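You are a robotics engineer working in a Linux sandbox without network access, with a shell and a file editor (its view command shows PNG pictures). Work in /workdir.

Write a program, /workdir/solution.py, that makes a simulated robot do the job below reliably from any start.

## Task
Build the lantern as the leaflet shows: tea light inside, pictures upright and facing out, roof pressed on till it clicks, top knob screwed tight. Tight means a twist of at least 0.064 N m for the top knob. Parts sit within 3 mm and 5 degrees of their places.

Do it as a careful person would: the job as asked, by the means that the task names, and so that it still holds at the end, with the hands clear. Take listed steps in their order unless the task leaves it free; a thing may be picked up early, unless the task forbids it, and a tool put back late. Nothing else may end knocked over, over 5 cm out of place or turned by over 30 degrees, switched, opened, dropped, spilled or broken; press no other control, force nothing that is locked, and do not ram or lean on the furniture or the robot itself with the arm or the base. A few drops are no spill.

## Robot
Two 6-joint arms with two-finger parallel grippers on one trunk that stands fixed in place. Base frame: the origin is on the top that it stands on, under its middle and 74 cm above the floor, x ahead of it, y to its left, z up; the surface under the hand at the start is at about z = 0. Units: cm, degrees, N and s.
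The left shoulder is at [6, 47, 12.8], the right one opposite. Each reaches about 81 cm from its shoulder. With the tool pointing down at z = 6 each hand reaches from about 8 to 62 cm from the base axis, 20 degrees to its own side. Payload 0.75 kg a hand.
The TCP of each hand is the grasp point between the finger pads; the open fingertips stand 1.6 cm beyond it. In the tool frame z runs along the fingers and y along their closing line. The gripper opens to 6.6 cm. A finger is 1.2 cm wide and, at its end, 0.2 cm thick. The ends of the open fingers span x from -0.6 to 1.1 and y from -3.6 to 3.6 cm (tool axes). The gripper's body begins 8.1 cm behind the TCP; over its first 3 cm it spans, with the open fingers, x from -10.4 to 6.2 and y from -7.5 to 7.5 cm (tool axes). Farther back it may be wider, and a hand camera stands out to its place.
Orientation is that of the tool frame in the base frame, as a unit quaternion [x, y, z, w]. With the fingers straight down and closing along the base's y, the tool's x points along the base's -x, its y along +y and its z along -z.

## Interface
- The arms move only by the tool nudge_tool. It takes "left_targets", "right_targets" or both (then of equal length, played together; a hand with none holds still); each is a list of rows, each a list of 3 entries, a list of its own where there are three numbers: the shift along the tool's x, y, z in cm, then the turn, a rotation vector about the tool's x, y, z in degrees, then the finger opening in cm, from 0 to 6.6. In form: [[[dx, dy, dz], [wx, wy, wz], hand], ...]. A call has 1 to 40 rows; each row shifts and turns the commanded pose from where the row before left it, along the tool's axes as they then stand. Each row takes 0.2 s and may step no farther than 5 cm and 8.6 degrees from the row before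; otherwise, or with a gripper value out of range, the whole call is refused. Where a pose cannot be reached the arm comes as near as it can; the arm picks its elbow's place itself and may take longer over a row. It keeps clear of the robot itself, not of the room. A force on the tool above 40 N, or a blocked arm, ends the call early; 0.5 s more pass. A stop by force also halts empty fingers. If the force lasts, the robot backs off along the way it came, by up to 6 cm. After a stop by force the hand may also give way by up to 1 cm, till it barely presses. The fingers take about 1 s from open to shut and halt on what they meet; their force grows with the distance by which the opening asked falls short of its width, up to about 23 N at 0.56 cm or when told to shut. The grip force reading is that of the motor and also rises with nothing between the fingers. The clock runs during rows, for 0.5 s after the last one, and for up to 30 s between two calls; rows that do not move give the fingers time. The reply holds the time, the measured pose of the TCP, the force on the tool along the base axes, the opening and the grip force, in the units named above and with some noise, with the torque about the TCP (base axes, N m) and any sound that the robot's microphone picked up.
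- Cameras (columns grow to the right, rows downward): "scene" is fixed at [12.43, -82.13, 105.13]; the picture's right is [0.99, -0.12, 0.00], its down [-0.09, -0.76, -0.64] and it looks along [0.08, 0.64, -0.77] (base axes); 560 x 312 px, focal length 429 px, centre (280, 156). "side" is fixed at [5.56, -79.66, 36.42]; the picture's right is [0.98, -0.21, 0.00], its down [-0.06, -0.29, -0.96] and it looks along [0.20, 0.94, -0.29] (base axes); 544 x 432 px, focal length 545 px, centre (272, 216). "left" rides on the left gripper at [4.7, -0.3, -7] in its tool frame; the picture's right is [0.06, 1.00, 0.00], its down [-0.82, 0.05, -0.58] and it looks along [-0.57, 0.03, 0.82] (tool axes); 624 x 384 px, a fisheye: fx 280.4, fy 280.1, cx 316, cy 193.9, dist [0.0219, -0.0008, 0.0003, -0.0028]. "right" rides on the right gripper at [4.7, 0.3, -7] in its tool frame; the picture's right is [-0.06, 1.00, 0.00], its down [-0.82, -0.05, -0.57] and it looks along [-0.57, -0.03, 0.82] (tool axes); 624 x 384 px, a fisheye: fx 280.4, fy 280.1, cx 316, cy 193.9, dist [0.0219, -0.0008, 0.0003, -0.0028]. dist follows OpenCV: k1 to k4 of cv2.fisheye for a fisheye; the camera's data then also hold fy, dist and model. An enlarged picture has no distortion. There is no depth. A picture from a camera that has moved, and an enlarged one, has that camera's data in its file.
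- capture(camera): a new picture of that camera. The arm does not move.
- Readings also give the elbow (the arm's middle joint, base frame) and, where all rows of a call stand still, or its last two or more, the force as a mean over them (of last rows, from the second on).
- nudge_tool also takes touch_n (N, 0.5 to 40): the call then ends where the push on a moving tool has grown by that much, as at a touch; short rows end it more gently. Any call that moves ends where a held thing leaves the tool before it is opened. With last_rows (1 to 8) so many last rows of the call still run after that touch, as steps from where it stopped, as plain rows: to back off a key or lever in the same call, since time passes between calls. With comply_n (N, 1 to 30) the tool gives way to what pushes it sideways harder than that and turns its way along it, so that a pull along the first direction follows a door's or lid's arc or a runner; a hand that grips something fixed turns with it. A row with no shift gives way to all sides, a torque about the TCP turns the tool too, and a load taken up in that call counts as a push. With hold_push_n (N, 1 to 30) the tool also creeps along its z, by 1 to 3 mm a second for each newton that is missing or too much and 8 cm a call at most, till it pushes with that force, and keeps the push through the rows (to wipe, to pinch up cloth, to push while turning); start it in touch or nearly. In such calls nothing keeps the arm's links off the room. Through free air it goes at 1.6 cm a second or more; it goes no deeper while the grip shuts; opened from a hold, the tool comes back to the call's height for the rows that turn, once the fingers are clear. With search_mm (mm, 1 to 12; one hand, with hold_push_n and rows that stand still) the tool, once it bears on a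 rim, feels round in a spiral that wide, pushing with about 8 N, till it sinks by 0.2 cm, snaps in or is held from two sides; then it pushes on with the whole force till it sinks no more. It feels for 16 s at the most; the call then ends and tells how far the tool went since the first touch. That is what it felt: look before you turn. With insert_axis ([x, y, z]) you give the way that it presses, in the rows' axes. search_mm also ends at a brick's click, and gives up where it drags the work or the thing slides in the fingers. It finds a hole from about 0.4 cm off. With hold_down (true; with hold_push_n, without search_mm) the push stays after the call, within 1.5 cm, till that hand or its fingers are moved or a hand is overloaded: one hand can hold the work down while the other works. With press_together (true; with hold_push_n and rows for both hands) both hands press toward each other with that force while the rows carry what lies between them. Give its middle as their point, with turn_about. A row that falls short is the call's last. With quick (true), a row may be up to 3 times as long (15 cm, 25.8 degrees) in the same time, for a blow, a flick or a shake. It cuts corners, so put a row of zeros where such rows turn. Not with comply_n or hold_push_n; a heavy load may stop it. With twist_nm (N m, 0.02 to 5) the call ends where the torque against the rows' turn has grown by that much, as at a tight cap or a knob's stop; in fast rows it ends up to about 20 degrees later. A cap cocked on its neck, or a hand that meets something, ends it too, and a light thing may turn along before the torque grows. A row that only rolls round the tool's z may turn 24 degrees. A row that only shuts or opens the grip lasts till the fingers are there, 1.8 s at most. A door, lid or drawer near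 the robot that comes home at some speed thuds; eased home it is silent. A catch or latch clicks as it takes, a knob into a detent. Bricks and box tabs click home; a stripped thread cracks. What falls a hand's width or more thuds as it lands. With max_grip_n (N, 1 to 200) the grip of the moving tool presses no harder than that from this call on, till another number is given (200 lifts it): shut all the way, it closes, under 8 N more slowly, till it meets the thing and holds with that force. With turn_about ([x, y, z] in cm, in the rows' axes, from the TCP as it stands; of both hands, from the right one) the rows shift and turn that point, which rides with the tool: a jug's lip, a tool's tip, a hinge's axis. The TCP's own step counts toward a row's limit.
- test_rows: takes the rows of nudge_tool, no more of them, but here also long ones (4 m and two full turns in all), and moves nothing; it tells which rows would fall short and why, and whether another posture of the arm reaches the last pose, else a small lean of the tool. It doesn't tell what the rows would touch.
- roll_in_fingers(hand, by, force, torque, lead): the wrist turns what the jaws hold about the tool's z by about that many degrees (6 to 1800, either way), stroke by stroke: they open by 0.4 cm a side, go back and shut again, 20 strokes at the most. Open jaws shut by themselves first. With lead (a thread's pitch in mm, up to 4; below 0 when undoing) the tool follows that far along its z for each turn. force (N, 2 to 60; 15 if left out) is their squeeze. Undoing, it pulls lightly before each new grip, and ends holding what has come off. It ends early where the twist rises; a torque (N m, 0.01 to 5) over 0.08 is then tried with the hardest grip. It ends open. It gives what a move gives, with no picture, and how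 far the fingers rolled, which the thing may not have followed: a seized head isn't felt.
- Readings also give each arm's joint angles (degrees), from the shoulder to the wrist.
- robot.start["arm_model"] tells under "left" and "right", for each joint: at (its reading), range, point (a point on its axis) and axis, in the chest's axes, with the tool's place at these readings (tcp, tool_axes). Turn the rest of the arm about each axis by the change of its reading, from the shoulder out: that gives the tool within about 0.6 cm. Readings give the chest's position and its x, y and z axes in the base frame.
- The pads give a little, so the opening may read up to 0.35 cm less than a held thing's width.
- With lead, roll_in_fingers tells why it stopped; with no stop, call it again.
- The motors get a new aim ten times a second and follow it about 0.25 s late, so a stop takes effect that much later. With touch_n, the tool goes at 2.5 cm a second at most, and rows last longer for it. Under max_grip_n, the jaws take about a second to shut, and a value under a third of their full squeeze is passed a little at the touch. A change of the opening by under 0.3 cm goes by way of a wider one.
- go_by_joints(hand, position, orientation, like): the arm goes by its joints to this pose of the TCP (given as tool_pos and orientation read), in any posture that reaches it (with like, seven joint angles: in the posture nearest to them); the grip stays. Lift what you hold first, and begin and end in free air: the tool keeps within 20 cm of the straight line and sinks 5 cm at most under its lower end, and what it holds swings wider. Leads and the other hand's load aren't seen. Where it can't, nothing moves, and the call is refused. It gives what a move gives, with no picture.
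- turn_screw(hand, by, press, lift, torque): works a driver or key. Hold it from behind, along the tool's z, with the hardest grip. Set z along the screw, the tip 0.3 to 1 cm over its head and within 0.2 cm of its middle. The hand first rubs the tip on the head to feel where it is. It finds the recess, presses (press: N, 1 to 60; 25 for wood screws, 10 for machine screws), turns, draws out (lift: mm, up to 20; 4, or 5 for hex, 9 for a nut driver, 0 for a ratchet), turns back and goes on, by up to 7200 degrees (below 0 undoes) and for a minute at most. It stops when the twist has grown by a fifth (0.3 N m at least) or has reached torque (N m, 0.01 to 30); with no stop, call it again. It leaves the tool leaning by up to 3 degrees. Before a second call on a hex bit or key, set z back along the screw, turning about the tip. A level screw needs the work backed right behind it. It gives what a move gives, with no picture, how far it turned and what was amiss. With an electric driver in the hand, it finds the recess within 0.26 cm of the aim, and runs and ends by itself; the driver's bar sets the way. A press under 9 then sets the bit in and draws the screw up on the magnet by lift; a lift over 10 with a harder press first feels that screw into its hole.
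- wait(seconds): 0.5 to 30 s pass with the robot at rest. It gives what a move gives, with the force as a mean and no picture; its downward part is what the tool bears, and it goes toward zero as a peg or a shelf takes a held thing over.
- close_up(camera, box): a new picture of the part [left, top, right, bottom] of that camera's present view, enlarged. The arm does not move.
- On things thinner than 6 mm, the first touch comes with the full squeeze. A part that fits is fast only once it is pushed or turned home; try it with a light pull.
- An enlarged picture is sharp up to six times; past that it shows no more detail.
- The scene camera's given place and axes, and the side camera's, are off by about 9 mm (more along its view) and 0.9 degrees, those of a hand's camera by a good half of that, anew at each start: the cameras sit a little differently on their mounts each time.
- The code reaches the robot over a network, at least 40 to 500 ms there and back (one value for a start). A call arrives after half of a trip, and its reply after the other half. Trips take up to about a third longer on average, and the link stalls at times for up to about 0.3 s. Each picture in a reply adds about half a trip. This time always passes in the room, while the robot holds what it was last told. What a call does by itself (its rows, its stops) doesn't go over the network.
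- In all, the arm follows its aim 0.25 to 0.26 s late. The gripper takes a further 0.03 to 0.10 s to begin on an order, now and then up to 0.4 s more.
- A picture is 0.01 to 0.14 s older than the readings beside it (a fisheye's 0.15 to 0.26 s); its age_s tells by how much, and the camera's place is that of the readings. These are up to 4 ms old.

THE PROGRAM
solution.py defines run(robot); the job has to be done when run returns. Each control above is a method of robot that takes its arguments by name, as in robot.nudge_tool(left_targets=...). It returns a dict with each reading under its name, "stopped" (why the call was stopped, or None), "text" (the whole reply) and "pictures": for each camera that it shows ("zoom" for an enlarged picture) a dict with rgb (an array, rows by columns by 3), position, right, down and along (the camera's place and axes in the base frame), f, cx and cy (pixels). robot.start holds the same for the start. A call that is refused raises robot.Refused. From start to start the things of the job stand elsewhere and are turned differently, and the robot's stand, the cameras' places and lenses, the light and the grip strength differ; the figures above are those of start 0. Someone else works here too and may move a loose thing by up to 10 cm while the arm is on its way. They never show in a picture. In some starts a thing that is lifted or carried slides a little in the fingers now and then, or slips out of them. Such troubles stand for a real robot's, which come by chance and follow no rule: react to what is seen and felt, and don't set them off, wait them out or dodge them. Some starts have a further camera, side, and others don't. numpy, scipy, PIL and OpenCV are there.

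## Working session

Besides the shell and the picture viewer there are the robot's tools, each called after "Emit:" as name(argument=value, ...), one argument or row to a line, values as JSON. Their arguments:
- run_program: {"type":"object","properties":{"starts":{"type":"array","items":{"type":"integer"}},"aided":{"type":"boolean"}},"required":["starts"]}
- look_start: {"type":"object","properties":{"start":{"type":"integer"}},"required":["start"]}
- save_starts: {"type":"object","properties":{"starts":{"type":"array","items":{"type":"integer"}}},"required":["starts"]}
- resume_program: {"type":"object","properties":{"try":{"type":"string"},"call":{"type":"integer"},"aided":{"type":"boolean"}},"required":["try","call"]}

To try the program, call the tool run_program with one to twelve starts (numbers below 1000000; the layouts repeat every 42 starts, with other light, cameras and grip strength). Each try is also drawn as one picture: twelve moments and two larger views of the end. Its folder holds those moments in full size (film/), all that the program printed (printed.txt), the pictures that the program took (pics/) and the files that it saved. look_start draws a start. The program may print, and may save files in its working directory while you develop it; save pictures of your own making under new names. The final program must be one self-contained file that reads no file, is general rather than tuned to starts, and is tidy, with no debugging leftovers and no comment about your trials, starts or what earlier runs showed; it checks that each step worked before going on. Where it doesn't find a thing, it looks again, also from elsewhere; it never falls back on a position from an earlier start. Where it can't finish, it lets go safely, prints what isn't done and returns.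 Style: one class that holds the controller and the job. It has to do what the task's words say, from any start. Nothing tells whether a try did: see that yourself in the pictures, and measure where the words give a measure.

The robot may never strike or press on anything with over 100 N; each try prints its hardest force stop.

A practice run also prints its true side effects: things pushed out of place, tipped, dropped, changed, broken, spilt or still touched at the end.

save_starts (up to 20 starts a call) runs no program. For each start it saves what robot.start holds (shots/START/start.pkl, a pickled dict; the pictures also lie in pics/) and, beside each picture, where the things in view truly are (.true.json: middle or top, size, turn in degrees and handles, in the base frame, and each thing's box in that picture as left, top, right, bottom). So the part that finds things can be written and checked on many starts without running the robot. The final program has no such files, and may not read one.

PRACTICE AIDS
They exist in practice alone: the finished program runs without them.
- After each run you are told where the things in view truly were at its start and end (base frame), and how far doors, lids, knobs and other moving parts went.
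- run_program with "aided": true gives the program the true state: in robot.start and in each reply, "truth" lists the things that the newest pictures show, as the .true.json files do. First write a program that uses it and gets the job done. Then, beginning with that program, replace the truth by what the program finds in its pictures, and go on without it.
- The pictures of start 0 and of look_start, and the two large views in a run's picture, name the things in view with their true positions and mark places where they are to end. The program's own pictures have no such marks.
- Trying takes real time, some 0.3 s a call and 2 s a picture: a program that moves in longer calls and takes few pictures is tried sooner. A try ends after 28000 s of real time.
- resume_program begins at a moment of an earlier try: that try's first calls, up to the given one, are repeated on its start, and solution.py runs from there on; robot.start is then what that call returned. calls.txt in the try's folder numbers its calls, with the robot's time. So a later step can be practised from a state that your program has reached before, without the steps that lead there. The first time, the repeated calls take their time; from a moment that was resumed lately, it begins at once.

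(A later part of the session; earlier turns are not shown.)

```bash
cd /workdir && md5sum solution.py final_v2.py && wc solution.py && ls runs | tail -15 && grep -n "open(\|np.load\|pickle\|imwrite\|truth" solution.py | head
```

```text
25a24e1fefad35f6d088ce70cf84d6fd  solution.py
25a24e1fefad35f6d088ce70cf84d6fd  final_v2.py
 1494  8980 74664 solution.py
041_start107
041_start108
041_start109
041_start110
041_start111
041_start112
041_start113
041_start114
041_start115
041_start116
041_start125
042_start106
043_start106
044_start106
045_start106
```

```bash
cd /workdir && sed -n 1,420p solution.py
```

```text
"""Builds the lantern: tea light, four picture panels, roof and top knob.

The arms' readings are too coarse for the grooves, so one Kalman filter holds the joint errors,
the camera mounts and the pose of every part, and is fed by fitting solid models of the parts to
the edges in the pictures. One hand works while the other one's camera watches from the side.
Lengths are in cm, poses are 4 x 4 matrices, twists are (shift, rotation vector in radians).
"""
import re
from itertools import permutations, product
from types import SimpleNamespace as Record

import cv2
import numpy as np
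from numpy.linalg import inv, norm
from scipy.spatial import ConvexHull
from scipy.spatial.transform import Rotation

DEG = np.pi / 180


# ---------------------------------------------------------------- poses and arm kinematics

def exp(twist):
    pose = np.eye(4)
    pose[:3, :3] = cv2.Rodrigues(np.array(twist[3:], float))[0]
    pose[:3, 3] = twist[:3]
    return pose


def log(pose):
    return np.r_[pose[:3, 3], Rotation.from_matrix(pose[:3, :3]).as_rotvec()]


def shift(x=0.0, y=0.0, z=0.0):
    return exp([x, y, z, 0, 0, 0])


def turn(x=0.0, y=0.0, z=0.0):
    return exp([0, 0, 0, x * DEG, y * DEG, z * DEG])


def rigid(position, rotation):
    return exp(np.r_[position, rotation.as_rotvec()])


def apply(pose, points):
    return points @ pose[:3, :3].T + pose[:3, 3]


def adjoint(pose):
    """Matrix that takes a twist in the pose's own axes to the axes that the pose is given in."""
    axes = pose[:3, :3]
    return np.block([[axes, np.cross(pose[:3, 3], axes.T).T], [np.zeros((3, 3)), axes]])


def downward(yaw, lean=0.0):
    """Tool pointing down, its camera facing yaw; lean swings the fingers the way it faces."""
    return turn(z=yaw) @ turn(y=180 - lean)


def forward(arm, angles):
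    """Tool pose, the twist of each joint (as columns) and a point on each joint's axis."""
    pose, points, axes = np.eye(4), np.empty((6, 3)), np.empty((6, 3))
    for i, (point, axis) in enumerate(zip(arm.points, arm.axes)):
        points[i], axes[i] = apply(pose, point), pose[:3, :3] @ axis
        joint = np.eye(4)
        joint[:3, :3] = cv2.Rodrigues(axis * (angles[i] - arm.zero[i]))[0]
        joint[:3, 3] = point - joint[:3, :3] @ point
        pose = pose @ joint
    return pose @ arm.tool, np.r_[np.cross(points, axes).T, axes.T], points


def inverse(arm, goal, angles):
    """Joint angles next to the given ones that put the tool at goal, or None."""
    weights = np.array([1, 1, 1, 20, 20, 20.0])
    for _ in range(20):
        pose, twists, _ = forward(arm, angles)
        back = inv(pose)
        error = log(back @ goal) * weights
        if norm(error) < 2e-3:
            return angles
        slope = adjoint(back) @ twists * weights[:, None]
        step = np.linalg.solve(slope.T @ slope + 0.01 * np.eye(6), slope.T @ error)
        angles = angles + np.clip(step, -0.5, 0.5)
    return None


def levers(arm, angles):
    """How hard the hand's weight pulls at each joint; about 1 at the shoulder."""
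    pose, twists, _ = forward(arm, angles)
    x, y, _ = apply(pose, np.array([0, 0, -8.0]))
    return twists.T @ [0, 0, -1, -y, x, 0] / 30


# ---------------------------------------------------------------- solid models of the parts

BLACK, GREY, ORANGE, WHITE, RED, BRASS, BENCH = range(7)
UNKNOWN, HIDDEN = -1, -2


def box(x, y, z):
    return np.array(list(product(x, y, z)), float)


def square(*levels):
    return np.concatenate([box((-half, half), (-half, half), [z]) for half, z in levels])


def lathe(*levels, sides=24):
    angles = np.arange(sides) * 2 * np.pi / sides
    return np.array([[r * np.cos(a), r * np.sin(a), z] for r, z in levels for a in angles])


def rim(x, y, z, count=24):
    """Points along a level rectangle."""
    points = lathe((1, 0), sides=count)
    return points / np.abs(points).max(1, keepdims=True) * [x, y, 0] + [0, 0, z]


def model(*solids, probes=(), yaws=(0,), turned=False, fewest=8):
    """A part made of convex (corners, colour) solids, with sample points along its edges.

    probes are (colour, points) by which the part is spotted on the bench at any of the yaws.
    A turned part is round, so that no picture tells its yaw. A fit needs the fewest edge points in view.
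    """
    planes, samples = [], []
    for corners, _ in solids:
        hull = ConvexHull(corners)
        faces = hull.equations
        face = (np.abs(faces[:, None] - faces).max(2) < 1e-5).argmax(1)
        planes.append(faces[np.unique(face)])
        for i, neighbours in enumerate(hull.neighbors):
            for opposite, j in enumerate(neighbours):
                if j > i and face[i] != face[j]:
                    a, b = corners[np.delete(hull.simplices[i], opposite)]
                    length = norm(b - a)
                    count = int(np.ceil(4 * np.sqrt(length)))
                    samples += [np.r_[a + (k + 0.5) / count * (b - a), (b - a) / length,
                                      faces[i, :3], faces[j, :3]] for k in range(count)]
    points, runs, front, back = np.split(np.array(samples), 4, axis=1)
    corners = np.concatenate([corners for corners, _ in solids])
    middle = (corners.min(0) + corners.max(0)) / 2
    return Record(planes=np.concatenate(planes), first=np.cumsum([0] + [len(p) for p in planes[:-1]]),
                  colours=np.array([colour for _, colour in solids]), points=points, runs=runs,
                  front=front, back=back, middle=middle, radius=norm(corners - middle, axis=1).max(),
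                  corners=corners, probes=probes, yaws=yaws, turned=turned, fewest=fewest)


FLOOR, POST_TOP, GROOVE = 1.78, 9.8, 3.83
PANEL_HEIGHT = 7.9
QUARTERS = (0, 90, 180, 270)
POST = (((3.47, 4.4), (3.47, 4.4)), ((4.04, 4.4), (3.04, 3.47)),
        ((3.04, 3.47), (4.04, 4.4)), ((3.04, 3.62), (3.04, 3.62)))
LANTERN = square((4.4, 0.39), (4.4, POST_TOP))
# The frame is modelled as one with the fixed nest that it stands in.
FRAME = model((square((6.19, 0), (6.19, 0.39)), GREY),
              *[(apply(turn(z=yaw), box((4.47, 4.97), (-4.97, 4.97), (0.39, 1.15))), GREY) for yaw in QUARTERS],
              (square((4.4, 0.39), (4.4, FLOOR)), BLACK), (lathe((2.27, FLOOR), (2.27, 2.25)), BLACK),
              *[(box(x, y, (FLOOR, POST_TOP)) * [a, b, 1], BLACK)
                for x, y in POST for a in (1, -1) for b in (1, -1)],
              probes=((BLACK, np.r_[rim(1, 1, FLOOR, 8), rim(3.3, 3.3, FLOOR)]),
                      (GREY, rim(5.5, 5.5, 0.4)), (BENCH, rim(7.2, 7.2, 0))),
              yaws=range(-45, 45, 15), fewest=45)
PANEL = model((box((-0.15, 0.15), (-3.4, 3.4), (0, PANEL_HEIGHT)), WHITE))
RAILS = [(box((-1.98, 1.98), (-8.93, 8.93), (0, 0.4)), ORANGE)] + [
    (box(x, (-8.55, 8.55), (0.4, 2.1)), ORANGE) for x in ((-0.7, -0.2), (0.2, 0.7))]
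SLOTS = [shift(0, y, 0.4) for y in (-5, 5)]
RACK = model(*RAILS)
FULL_RACK = model(*RAILS, *[(apply(slot, PANEL.corners), WHITE) for slot in SLOTS],
                  probes=((ORANGE, box((-1, 0, 1), np.linspace(-8, 8, 9), [0.6])),
                          (BENCH, np.r_[rim(3.2, 10.2, 0), box((-1, 0, 1), (-10, 10), [0])])),
                  yaws=range(-90, 90, 10))
FACE = box([0], np.linspace(-2.6, 2.6, 14), np.linspace(2.8, 7, 11))
LIGHT = model((lathe((1.85, 0), (1.85, 1.76)), WHITE),
              (lathe((0.27, 1.76), (0.53, 2.54), (0.34, 3.32), (0.03, 4), sides=12), BRASS),
              probes=((WHITE, lathe((1.2, 1.3), sides=12)), (BENCH, lathe((3.3, 0.9), sides=16))), turned=True)
ROOF = model((square((4.9, 0), (4.9, 0.9)), RED), (square((4.74, 0.9), (1.48, 2.79)), RED),
             (square((1.48, 2.79), (1.48, 4.5)), RED), (lathe((0.36, 4.5), (0.36, 5.5), sides=12), RED),
             probes=((RED, np.r_[rim(1, 1, 2, 8), rim(4.1, 4.1, 0.6)]), (BENCH, rim(6, 6, 0.4))),
             yaws=range(-45, 45, 15))
KNOB = model((lathe((1.29, 0), (1.29, 1.11), (0.45, 1.79)), BRASS),
             (lathe((0.45, 1.79), (0.81, 2.45), (0.6, 3.02), (0.1, 3.4), sides=16), BRASS),
             probes=((BRASS, lathe((0.6, 0.9), sides=8)), (BENCH, lathe((2.7, 0.9), sides=16))), turned=True)
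LEAFLET = model((np.r_[box((0, 19), (-21, 21), [0]), box([13.5], (-21, 21), [26.5])], UNKNOWN),
                probes=((WHITE, box([0.7], np.linspace(-20, 20, 15), [1.4])),
                        (BENCH, box([-1.5], np.linspace(-20, 20, 15), [0])),
                        (BENCH, box([1], (-25, -23, 23, 25), [0]))), yaws=range(-45, 46, 4))
TRUNK = model((lathe((4.8, 0), (4.8, 9), sides=12), HIDDEN),
              (np.r_[lathe((3, 9), sides=12), lathe((3, 70), sides=12) - [15, 0, 0]], HIDDEN))
COLUMN = model((lathe((8, 0), (6, 17), sides=12), HIDDEN))

# The fingers in tool axes, shut: as they are, and padded for masking them out of pictures.
PINCH = np.array([0.35, 0, 1.56])
FINGER = np.r_[box((-0.16, 0.88), (-0.02, 0.01), [1.56]), box((-2.18, 2), (0.56, 2.48), [-4])]
PADDED = np.r_[box((-0.5, 1.15), (-0.15, 0.3), [1.8]), box((-2.8, 2.6), (0.3, 3.2), (-4, -6.3))]
MASKS = {side: model((PADDED * [1, side, 1], HIDDEN)) for side in (1, -1)}
HAND_MASK = model((box((-3, 3), (-7.7, 7.7), (-13, -6.3)), HIDDEN), (box((-10.6, 6.4), (-3, 3), (-22, -6.3)), HIDDEN))
# Spheres (x, y, z, radius) in tool axes that cover a finger and the rest of the hand.
FINGER_BALLS = np.array([[0.35, 0.1, 1.05, 0.55], [0.3, 0.5, -0.3, 0.9], [0.2, 0.9, -2.2, 1.5],
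                         [0, 1.3, -5, 2.2]])
HAND_BALLS = np.array([[0, y, -10.6, 3] for y in (-5, -2.5, 0, 2.5, 5)] + [
    [-7.6, 0, -11, 3.2], [-4, 0, -13, 3], [4.7, 0, -7.6, 1.6], [0, 0, -15, 4], [0, 0, -20, 5]])


def distance(thing, points):
    """Rough signed distance from each point to a placed model."""
    planes = thing.model.planes
    heights = apply(inv(thing.pose), points) @ planes[:, :3].T + planes[:, 3]
    return np.maximum.reduceat(heights, thing.model.first, 1).min(1)


# ---------------------------------------------------------------- pictures

# Ranges of brightness, red against blue and green against both, with the bench as the reference.
PALETTE = np.array([[(-3, -0.45), (-0.3, 0.25), (-0.1, 0.1)],
                    [(-0.5, 0.45), (-0.2, 0.15), (-0.1, 0.1)],
                    [(-1.5, 0.6), (0.9, 3), (-0.25, 0.3)],
                    [(-0.35, 1.2), (-0.15, 0.35), (-0.1, 0.12)],
                    [(-2, 0.6), (0.35, 3), (-1, -0.15)],
                    [(-1.2, 0.8), (0.5, 3), (0.2, 1)],
                    [(-0.7, 0.4), (-0.6, -0.24), (-0.1, 0.1)]], np.float32)
LEEWAY = np.array([0.15, 0.08, 0.06], np.float32)
BENCH_RGB = np.array([95, 118, 145], np.float32)
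GRID = box(np.arange(-15, 62, 0.75), np.arange(-62, 65, 0.75), [0])


def make_view(picture, gain):
    """A picture with its lens, balanced on the bench's blue (by gain where too little shows)."""
    rgb = picture["rgb"].astype(np.float32)
    pixels = rgb[::4, ::4].reshape(-1, 3)
    blue = pixels[(pixels[:, 2] > 1.15 * pixels[:, 0]) & (pixels[:, 2] > 55)]
    if len(blue) > 0.1 * len(pixels):
        gain = BENCH_RGB / np.median(blue, 0)
    smooth = cv2.GaussianBlur(rgb * gain, (0, 0), 0.7)
    red, green, blue = np.log(smooth + 15).transpose(2, 0, 1)
    tones = np.dstack([(red + green + blue) / 3 - np.log(BENCH_RGB + 15).mean(), red - blue,
                       green - (red + blue) / 2])
    axes = Rotation.from_matrix(np.c_[picture["right"], picture["down"], picture["along"]])
    return Record(pose=rigid(picture["position"], axes), smooth=smooth, tones=tones, gain=gain,
                  focal=np.array([picture["f"], picture.get("fy", picture["f"])]),
                  centre=np.array([picture["cx"], picture["cy"]]) - 0.5, maps={},
                  fisheye=picture["dist"] if picture.get("model") == "fisheye" else None,
                  size=np.array(rgb.shape[1::-1]))


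def bend(view, angle):
    return np.polyval(np.r_[view.fisheye[::-1], 1], angle ** 2)


def project(view, points):
    local = (points - view.pose[:3, 3]) @ view.pose[:3, :3]
    flat, depth = local[..., :2], local[..., 2:]
    if view.fisheye is None:
        return view.centre + view.focal * flat / np.maximum(depth, 1e-3)
    radius = norm(flat, axis=-1, keepdims=True) + 1e-9
    angle = np.minimum(np.arctan2(radius, depth), 1.5)
    return view.centre + view.focal * flat * angle * bend(view, angle) / radius


def rays(view, pixels):
    flat = (pixels - view.centre) / view.focal
    radius = norm(flat, axis=1, keepdims=True) + 1e-9
    angle = np.arctan(radius)
    if view.fisheye is not None:
        for _ in range(5):
            angle = radius / bend(view, angle)
    return np.c_[flat / radius * np.sin(angle), np.cos(angle)] @ view.pose[:3, :3].T


def likeness(tones, colour):
    excess = tones - np.clip(tones, PALETTE[colour, :, 0], PALETTE[colour, :, 1])
    return np.exp(-0.5 * ((excess / LEEWAY) ** 2).sum(-1))


def colour_map(view, colour):
    if colour not in view.maps:
        view.maps[colour] = likeness(view.tones, colour)
    return view.maps[colour]


def lookup(image, pixels, outside=0.0):
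    column, row = np.rint(np.moveaxis(pixels, -1, 0)).astype(int)
    inside = (column >= 0) & (row >= 0) & (column < image.shape[1]) & (row < image.shape[0])
    return np.where(inside, image[row * inside, column * inside], outside)


def spot(views, part):
    """(score, pose) of the places on the bench whose colours suit the part, best first."""
    def seen(colour, points):
        pixels = [project(view, points) for view in views]
        shown, bench = (np.max([lookup(colour_map(view, c), at, outside) for view, at in zip(views, pixels)], 0)
                        for c, outside in ((colour, 0.3), (BENCH, 0.0)))
        return shown if colour == BENCH else shown * (1 - bench)

    colour, points = part.probes[0]
    near = GRID[seen(colour, GRID + points.mean(0)) > 0.35]
    scores = np.ones((len(part.yaws), len(near)))
    for score, yaw in zip(scores, part.yaws):
        for colour, points in part.probes:
            alive = score > 0.3
            score[alive] *= seen(colour, near[alive, None] + apply(turn(z=yaw), points)).mean(1)
    found = []
    while scores.size and scores.max() > 0.3 and len(found) < 4:
        i, j = np.unravel_index(scores.argmax(), scores.shape)
        found.append((scores[i, j], shift(*near[j]) @ turn(z=part.yaws[i])))
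        scores[:, norm(near - near[j], axis=1) < part.radius + 1] = 0
    return found


def cast(things, origin, directions):
    """Depth, colour, face normal and index of the thing that each ray meets first."""
    count = len(directions)
    depth, normal = np.full(count, np.inf), np.zeros((count, 3))
    colour, owner = np.full(count, UNKNOWN), np.full(count, -1)
    for index, thing in enumerate(things):
        part = thing.model
        middle = apply(thing.pose, part.middle) - origin
        close = np.flatnonzero((directions @ middle) ** 2 > middle @ middle - part.radius ** 2)
        if not len(close):
            continue
        normals = part.planes[:, :3] @ thing.pose[:3, :3].T
        rate = directions[close] @ normals.T + 1e-12
        reach = -(normals @ (origin - thing.pose[:3, 3]) + part.planes[:, 3]) / rate
        entries = np.where(rate < 0, reach, -np.inf)
        enter = np.maximum.reduceat(entries, part.first, 1)
        leave = np.minimum.reduceat(np.where(rate > 0, reach, np.inf), part.first, 1)
        enter[(enter > leave) | (enter < 0)] = np.inf
        nearest = enter.min(1)
        wins = nearest < depth[close]
        hit = close[wins]
        depth[hit], owner[hit], colour[hit] = nearest[wins], index, part.colours[enter[wins].argmin(1)]
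        normal[hit] = normals[(entries[wins] == nearest[wins, None]).argmax(1)]
    return depth, colour, normal, owner


def outline(view, part, pose, others):
    """The part's visible edge points, their normals in the picture and the colours on both sides."""
    things = [Record(model=part, pose=pose)] + others
    origin = view.pose[:3, 3]
    sight = part.points - apply(inv(pose), origin)
    front, back = (part.front * sight).sum(1) < 0, (part.back * sight).sum(1) < 0
    pixels = project(view, apply(pose, part.points))
    run = project(view, apply(pose, part.points + 0.01 * part.runs)) - pixels
    keep = ((front != back) | (front & ((part.front * part.back).sum(1) < 0.85)))
    keep &= (pixels > 4).all(1) & (pixels < view.size - 5).all(1)
    keep &= norm(run, axis=1) * norm(sight, axis=1) > 0.002 * view.focal[0]
    pixels, run, far = pixels[keep], run[keep], norm(sight[keep], axis=1)
    across = run[:, ::-1] * [-1, 1] / norm(run, axis=1, keepdims=True)
    depth = cast(things, origin, sight[keep] @ pose[:3, :3].T / far[:, None])[0]
    left_depth, left, left_face, left_owner = cast(things, origin, rays(view, pixels - 1.5 * across))
    right_depth, right, right_face, right_owner = cast(things, origin, rays(view, pixels + 1.5 * across))
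    seen = (depth > far - 0.05) & ((left_owner == 0) | (right_owner == 0))
    seen &= (left != HIDDEN) & (right != HIDDEN)
    seen &= (left != right) | ((left_face * right_face).sum(1) < 0.9) | (np.maximum(left_depth, right_depth) > far + 2)
    return Record(points=part.points[keep][seen], across=across[seen], left=left[seen], right=right[seen])


def pixel_slopes(view, part, pose, points):
    """Pixels of a part's points, and how they move with a twist of the part."""
    pixels = project(view, apply(pose, points))
    twists = np.diag([1, 1, 1, 1, 1, not part.turned])
    moved = [project(view, apply(pose @ exp(1e-4 * twist), points)) for twist in twists]
    return pixels, (np.stack(moved, 2) - pixels[..., None]) / 1e-4


def side_likeness(tones, colour, opposite):
    """How well tones suit one side of an edge; an unknown side is bench, or unlike the other side."""
    own = likeness(tones, np.where(colour == UNKNOWN, BENCH, colour)[:, None])
    unlike = 0.6 - 0.3 * likeness(tones, opposite[:, None])
    return np.where((colour == UNKNOWN)[:, None], np.maximum(own, unlike), own)


def edge_peaks(view, edge, pixels, reach):
    """Offsets and weights of the colour steps along each edge point's normal."""
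    gap = 4 if view.fisheye is not None else 6
    steps = np.arange(-2 * reach - gap, 2 * reach + gap + 1) / 2
    x, y = (pixels[:, None] + steps[:, None] * edge.across[:, None]).astype(np.float32).transpose(2, 0, 1)
    tones, smooth = (cv2.remap(image, x, y, cv2.INTER_LINEAR, borderMode=cv2.BORDER_REPLICATE)
                     for image in (view.tones, view.smooth))
    slope = norm(smooth[:, gap + 2:2 - gap] - smooth[:, gap - 2:-2 - gap], axis=2)
    before, after = np.roll(slope, 1, 1), np.roll(slope, -1, 1)
    peak = (slope >= before) & (slope > after)
    peak[:, [0, -1]] = False
    fraction = 0.5 * (before - after) / np.minimum(before - 2 * slope + after, -1e-6)
    left, right = tones[:, :-2 * gap], tones[:, 2 * gap:]
    weight = peak * np.clip((norm(left - right, axis=2) - 0.05) / 0.2, 0, 1) * np.clip(slope / 8, 0, 1)
    weight *= 0.05 + side_likeness(left, edge.left, edge.right)
    weight *= 0.05 + side_likeness(right, edge.right, edge.left)
    return steps[gap:-gap] + 0.5 * np.clip(fraction, -0.5, 0.5), weight


def rough_fit(view, part, pose, others, prior):
    """Twist of the part that best matches the colours, by a grid over what is least certain."""
    twist, root, span = np.zeros(6), np.linalg.cholesky(prior), 3.0
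    while True:
        edge = outline(view, part, pose @ exp(twist), others)
        border = np.flatnonzero(edge.left != edge.right)
        if len(border) < 8:
            return twist
        border = border[::len(border) // 150 + 1]
        pixels, slopes = pixel_slopes(view, part, pose @ exp(twist), edge.points[border])
        _, spread, axes = np.linalg.svd(slopes.reshape(-1, 6) @ root / np.sqrt(len(border)), False)
        if span * spread[0] < 5:
            return twist
        step = max(span * spread[0] / 10, 1.5)
        counts = (np.minimum(span * spread[0], 3 * spread[:3]) / step).astype(int)
        grid = box(*[np.arange(-n, n + 1) * step / s for n, s in zip(counts, spread)])
        tries = grid @ axes[:3] @ root.T
        moved = pixels + np.einsum("nak,tk->tna", slopes, tries)
        score = np.ones(moved.shape[:2])
        for sign, sides, opposites in ((-1, edge.left, edge.right), (1, edge.right, edge.left)):
            beside = moved + sign * (1 + 0.6 * step) * edge.across[border]
            for colour, opposite in set(zip(sides[border], opposites[border])):
                image = colour_map(view, BENCH if colour == UNKNOWN else colour)
                if colour == UNKNOWN:
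                    image = np.maximum(image, 0.6 - 0.3 * colour_map(view, opposite))
                these = (sides[border] == colour) & (opposites[border] == opposite)
                score[:, these] *= lookup(cv2.GaussianBlur(image, (0, 0), 0.4 * step), beside[:, these], 0.4)
        unlikely = (np.linalg.solve(root, (twist + tries).T) ** 2).sum(0)
        twist = twist + tries[(score.mean(1) - 0.004 * unlikely).argmax()]
```

```bash
cd /workdir && for d in runs/042_start106 runs/043_start106 runs/044_start106 runs/045_start106; do echo "== $d"; ls -la --time-style=full-iso $d | head -20; tail -n 12 $d/printed.txt | cut -c1-200; wc -l $d/calls.txt; done
```

```text
== runs/042_start106
total 14116
drwxr-xr-x   5 agent agent    4096 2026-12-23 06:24:57.667385602 +0000 .
drwxr-xr-x 160 agent agent    4096 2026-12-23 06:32:17.799404166 +0000 ..
-rw-r--r--   1 agent agent   15690 1970-01-01 00:00:00.000000000 +0000 calls.txt
-rw-r--r--   1 agent agent  811365 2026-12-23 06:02:57.841705303 +0000 ck_s0.pkl
-rw-r--r--   1 agent agent  792298 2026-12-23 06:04:17.024558629 +0000 ck_s1.pkl
-rw-r--r--   1 agent agent  792941 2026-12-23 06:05:41.163554009 +0000 ck_s2.pkl
-rw-r--r--   1 agent agent  793422 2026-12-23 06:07:10.703687293 +0000 ck_s3.pkl
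-rw-r--r--   1 agent agent  793903 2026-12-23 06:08:42.205681461 +0000 ck_s4.pkl
-rw-r--r--   1 agent agent  794384 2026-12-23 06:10:25.917134651 +0000 ck_s5.pkl
-rw-r--r--   1 agent agent  794865 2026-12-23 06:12:05.688236953 +0000 ck_s6.pkl
-rw-r--r--   1 agent agent  795346 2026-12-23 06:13:20.998588009 +0000 ck_s7.pkl
-rw-r--r--   1 agent agent  795997 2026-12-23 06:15:48.985076477 +0000 ck_s8.pkl
-rw-r--r--   1 agent agent  798381 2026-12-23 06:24:14.980772203 +0000 ck_s9.pkl
drwxr-xr-x   2 agent agent    4096 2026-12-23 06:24:57.619385600 +0000 film
-rw-r--r--   1 agent agent 1335368 1970-01-01 00:00:00.000000000 +0000 film.png
-rw-r--r--   1 agent agent   76511 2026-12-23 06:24:24.919384221 +0000 log.txt
drwxr-xr-x   2 agent agent    4096 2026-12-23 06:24:24.907733273 +0000 ov
drwxr-xr-x   2 agent agent   12288 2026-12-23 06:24:12.146511406 +0000 pics
-rw-r--r--   1 agent agent      65 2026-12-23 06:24:24.919384221 +0000 printed.txt
The lantern is built.
calls 696 pictures 132 cpu 61 clock 1179.0
696 runs/042_start106/calls.txt
== runs/043_start106
total 1396
drwxr-xr-x   4 agent agent    4096 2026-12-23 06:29:36.495397362 +0000 .
drwxr-xr-x 160 agent agent    4096 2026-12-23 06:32:17.799404166 +0000 ..
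-rw-r--r--   1 agent agent    1546 1970-01-01 00:00:00.000000000 +0000 calls.txt
drwxr-xr-x   2 agent agent    4096 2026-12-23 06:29:36.491397362 +0000 film
-rw-r--r--   1 agent agent 1397734 1970-01-01 00:00:00.000000000 +0000 film.png
drwxr-xr-x   2 agent agent    4096 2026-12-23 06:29:09.739791871 +0000 pics
-rw-r--r--   1 agent agent     173 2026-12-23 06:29:09.751396234 +0000 printed.txt
-rw-r--r--   1 agent agent     400 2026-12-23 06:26:23.419806990 +0000 solution.py
[('light', [24.4, 5.2, 4.2], 1), ('frame', [24.4, 5.1, 5.2], 1)] [24.82, 5.17, 4.78] [0.4, -1.3, -5.6] 3.56
[('light', [24.4, 5.2, 4.2], 1), ('frame', [24.4, 5.1, 5.2], 1)]
76 runs/043_start106/calls.txt
== runs/044_start106
total 1124
drwxr-xr-x   4 agent agent    4096 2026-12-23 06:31:38.251402498 +0000 .
drwxr-xr-x 160 agent agent    4096 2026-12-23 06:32:17.799404166 +0000 ..
-rw-r--r--   1 agent agent    2320 1970-01-01 00:00:00.000000000 +0000 calls.txt
drwxr-xr-x   2 agent agent    4096 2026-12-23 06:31:38.247402498 +0000 film
-rw-r--r--   1 agent agent 1119730 1970-01-01 00:00:00.000000000 +0000 film.png
drwxr-xr-x   2 agent agent    4096 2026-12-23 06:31:09.154581823 +0000 pics
-rw-r--r--   1 agent agent     173 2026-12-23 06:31:09.163401271 +0000 printed.txt
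-rw-r--r--   1 agent agent     400 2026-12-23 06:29:56.839398220 +0000 solution.py
[('light', [24.3, 5.3, 4.4], 1), ('frame', [24.3, 5.1, 5.2], 2)] [24.77, 5.27, 5.01] [-0.1, 1.1, -4.0] 3.56
[('light', [24.3, 5.3, 4.4], 1), ('frame', [24.3, 5.1, 5.2], 2)]
111 runs/044_start106/calls.txt
== runs/045_start106
total 1396
drwxr-xr-x   4 agent agent    4096 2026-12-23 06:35:35.615412509 +0000 .
drwxr-xr-x 160 agent agent    4096 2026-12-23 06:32:17.799404166 +0000 ..
-rw-r--r--   1 agent agent    1634 1970-01-01 00:00:00.000000000 +0000 calls.txt
drwxr-xr-x   2 agent agent    4096 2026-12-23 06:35:35.583412508 +0000 film
-rw-r--r--   1 agent agent 1397591 1970-01-01 00:00:00.000000000 +0000 film.png
drwxr-xr-x   2 agent agent    4096 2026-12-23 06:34:51.606064433 +0000 pics
-rw-r--r--   1 agent agent     530 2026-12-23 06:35:00.919411046 +0000 printed.txt
-rw-r--r--   1 agent agent     564 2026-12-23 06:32:17.810823290 +0000 solution.py
[25.01, 4.96, 4.76] [1.5, -4.9, 14.7] 3.56
[('light', [24.6, 4.9, 4.2], 1), ('frame', [24.5, 5.0, 5.1], 0)]
[25.02, 4.93, 4.75] [1.4, -1.3, 18.4] [([24.6, 4.9, 4.2], 1), ([24.5, 5.0, 5.1], 0)]
[25.02, 4.91, 4.74] [0.3, 0.1, 21.8] [([24.6, 4.9, 4.2], 1), ([24.5, 5.0, 5.1], 0)]
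[24.99, 4.9, 4.74] [-0.3, 2.7, 26.7] [([24.6, 4.9, 4.2], 1), ([24.5, 4.9, 5.1], 0)]
[25.0, 4.89, 4.72] [-1.9, 5.6, 30.8] [([24.6, 4.9, 4.1], 2), ([24.5, 4.9, 5.1], 0)]
[25.02, 4.87, 4.58] [-1.8, 7.0, 29.6] [([24.5, 4.9, 4.0], 5), ([24.5, 4.9, 5.1], 0)]
80 runs/045_start106/calls.txt
```

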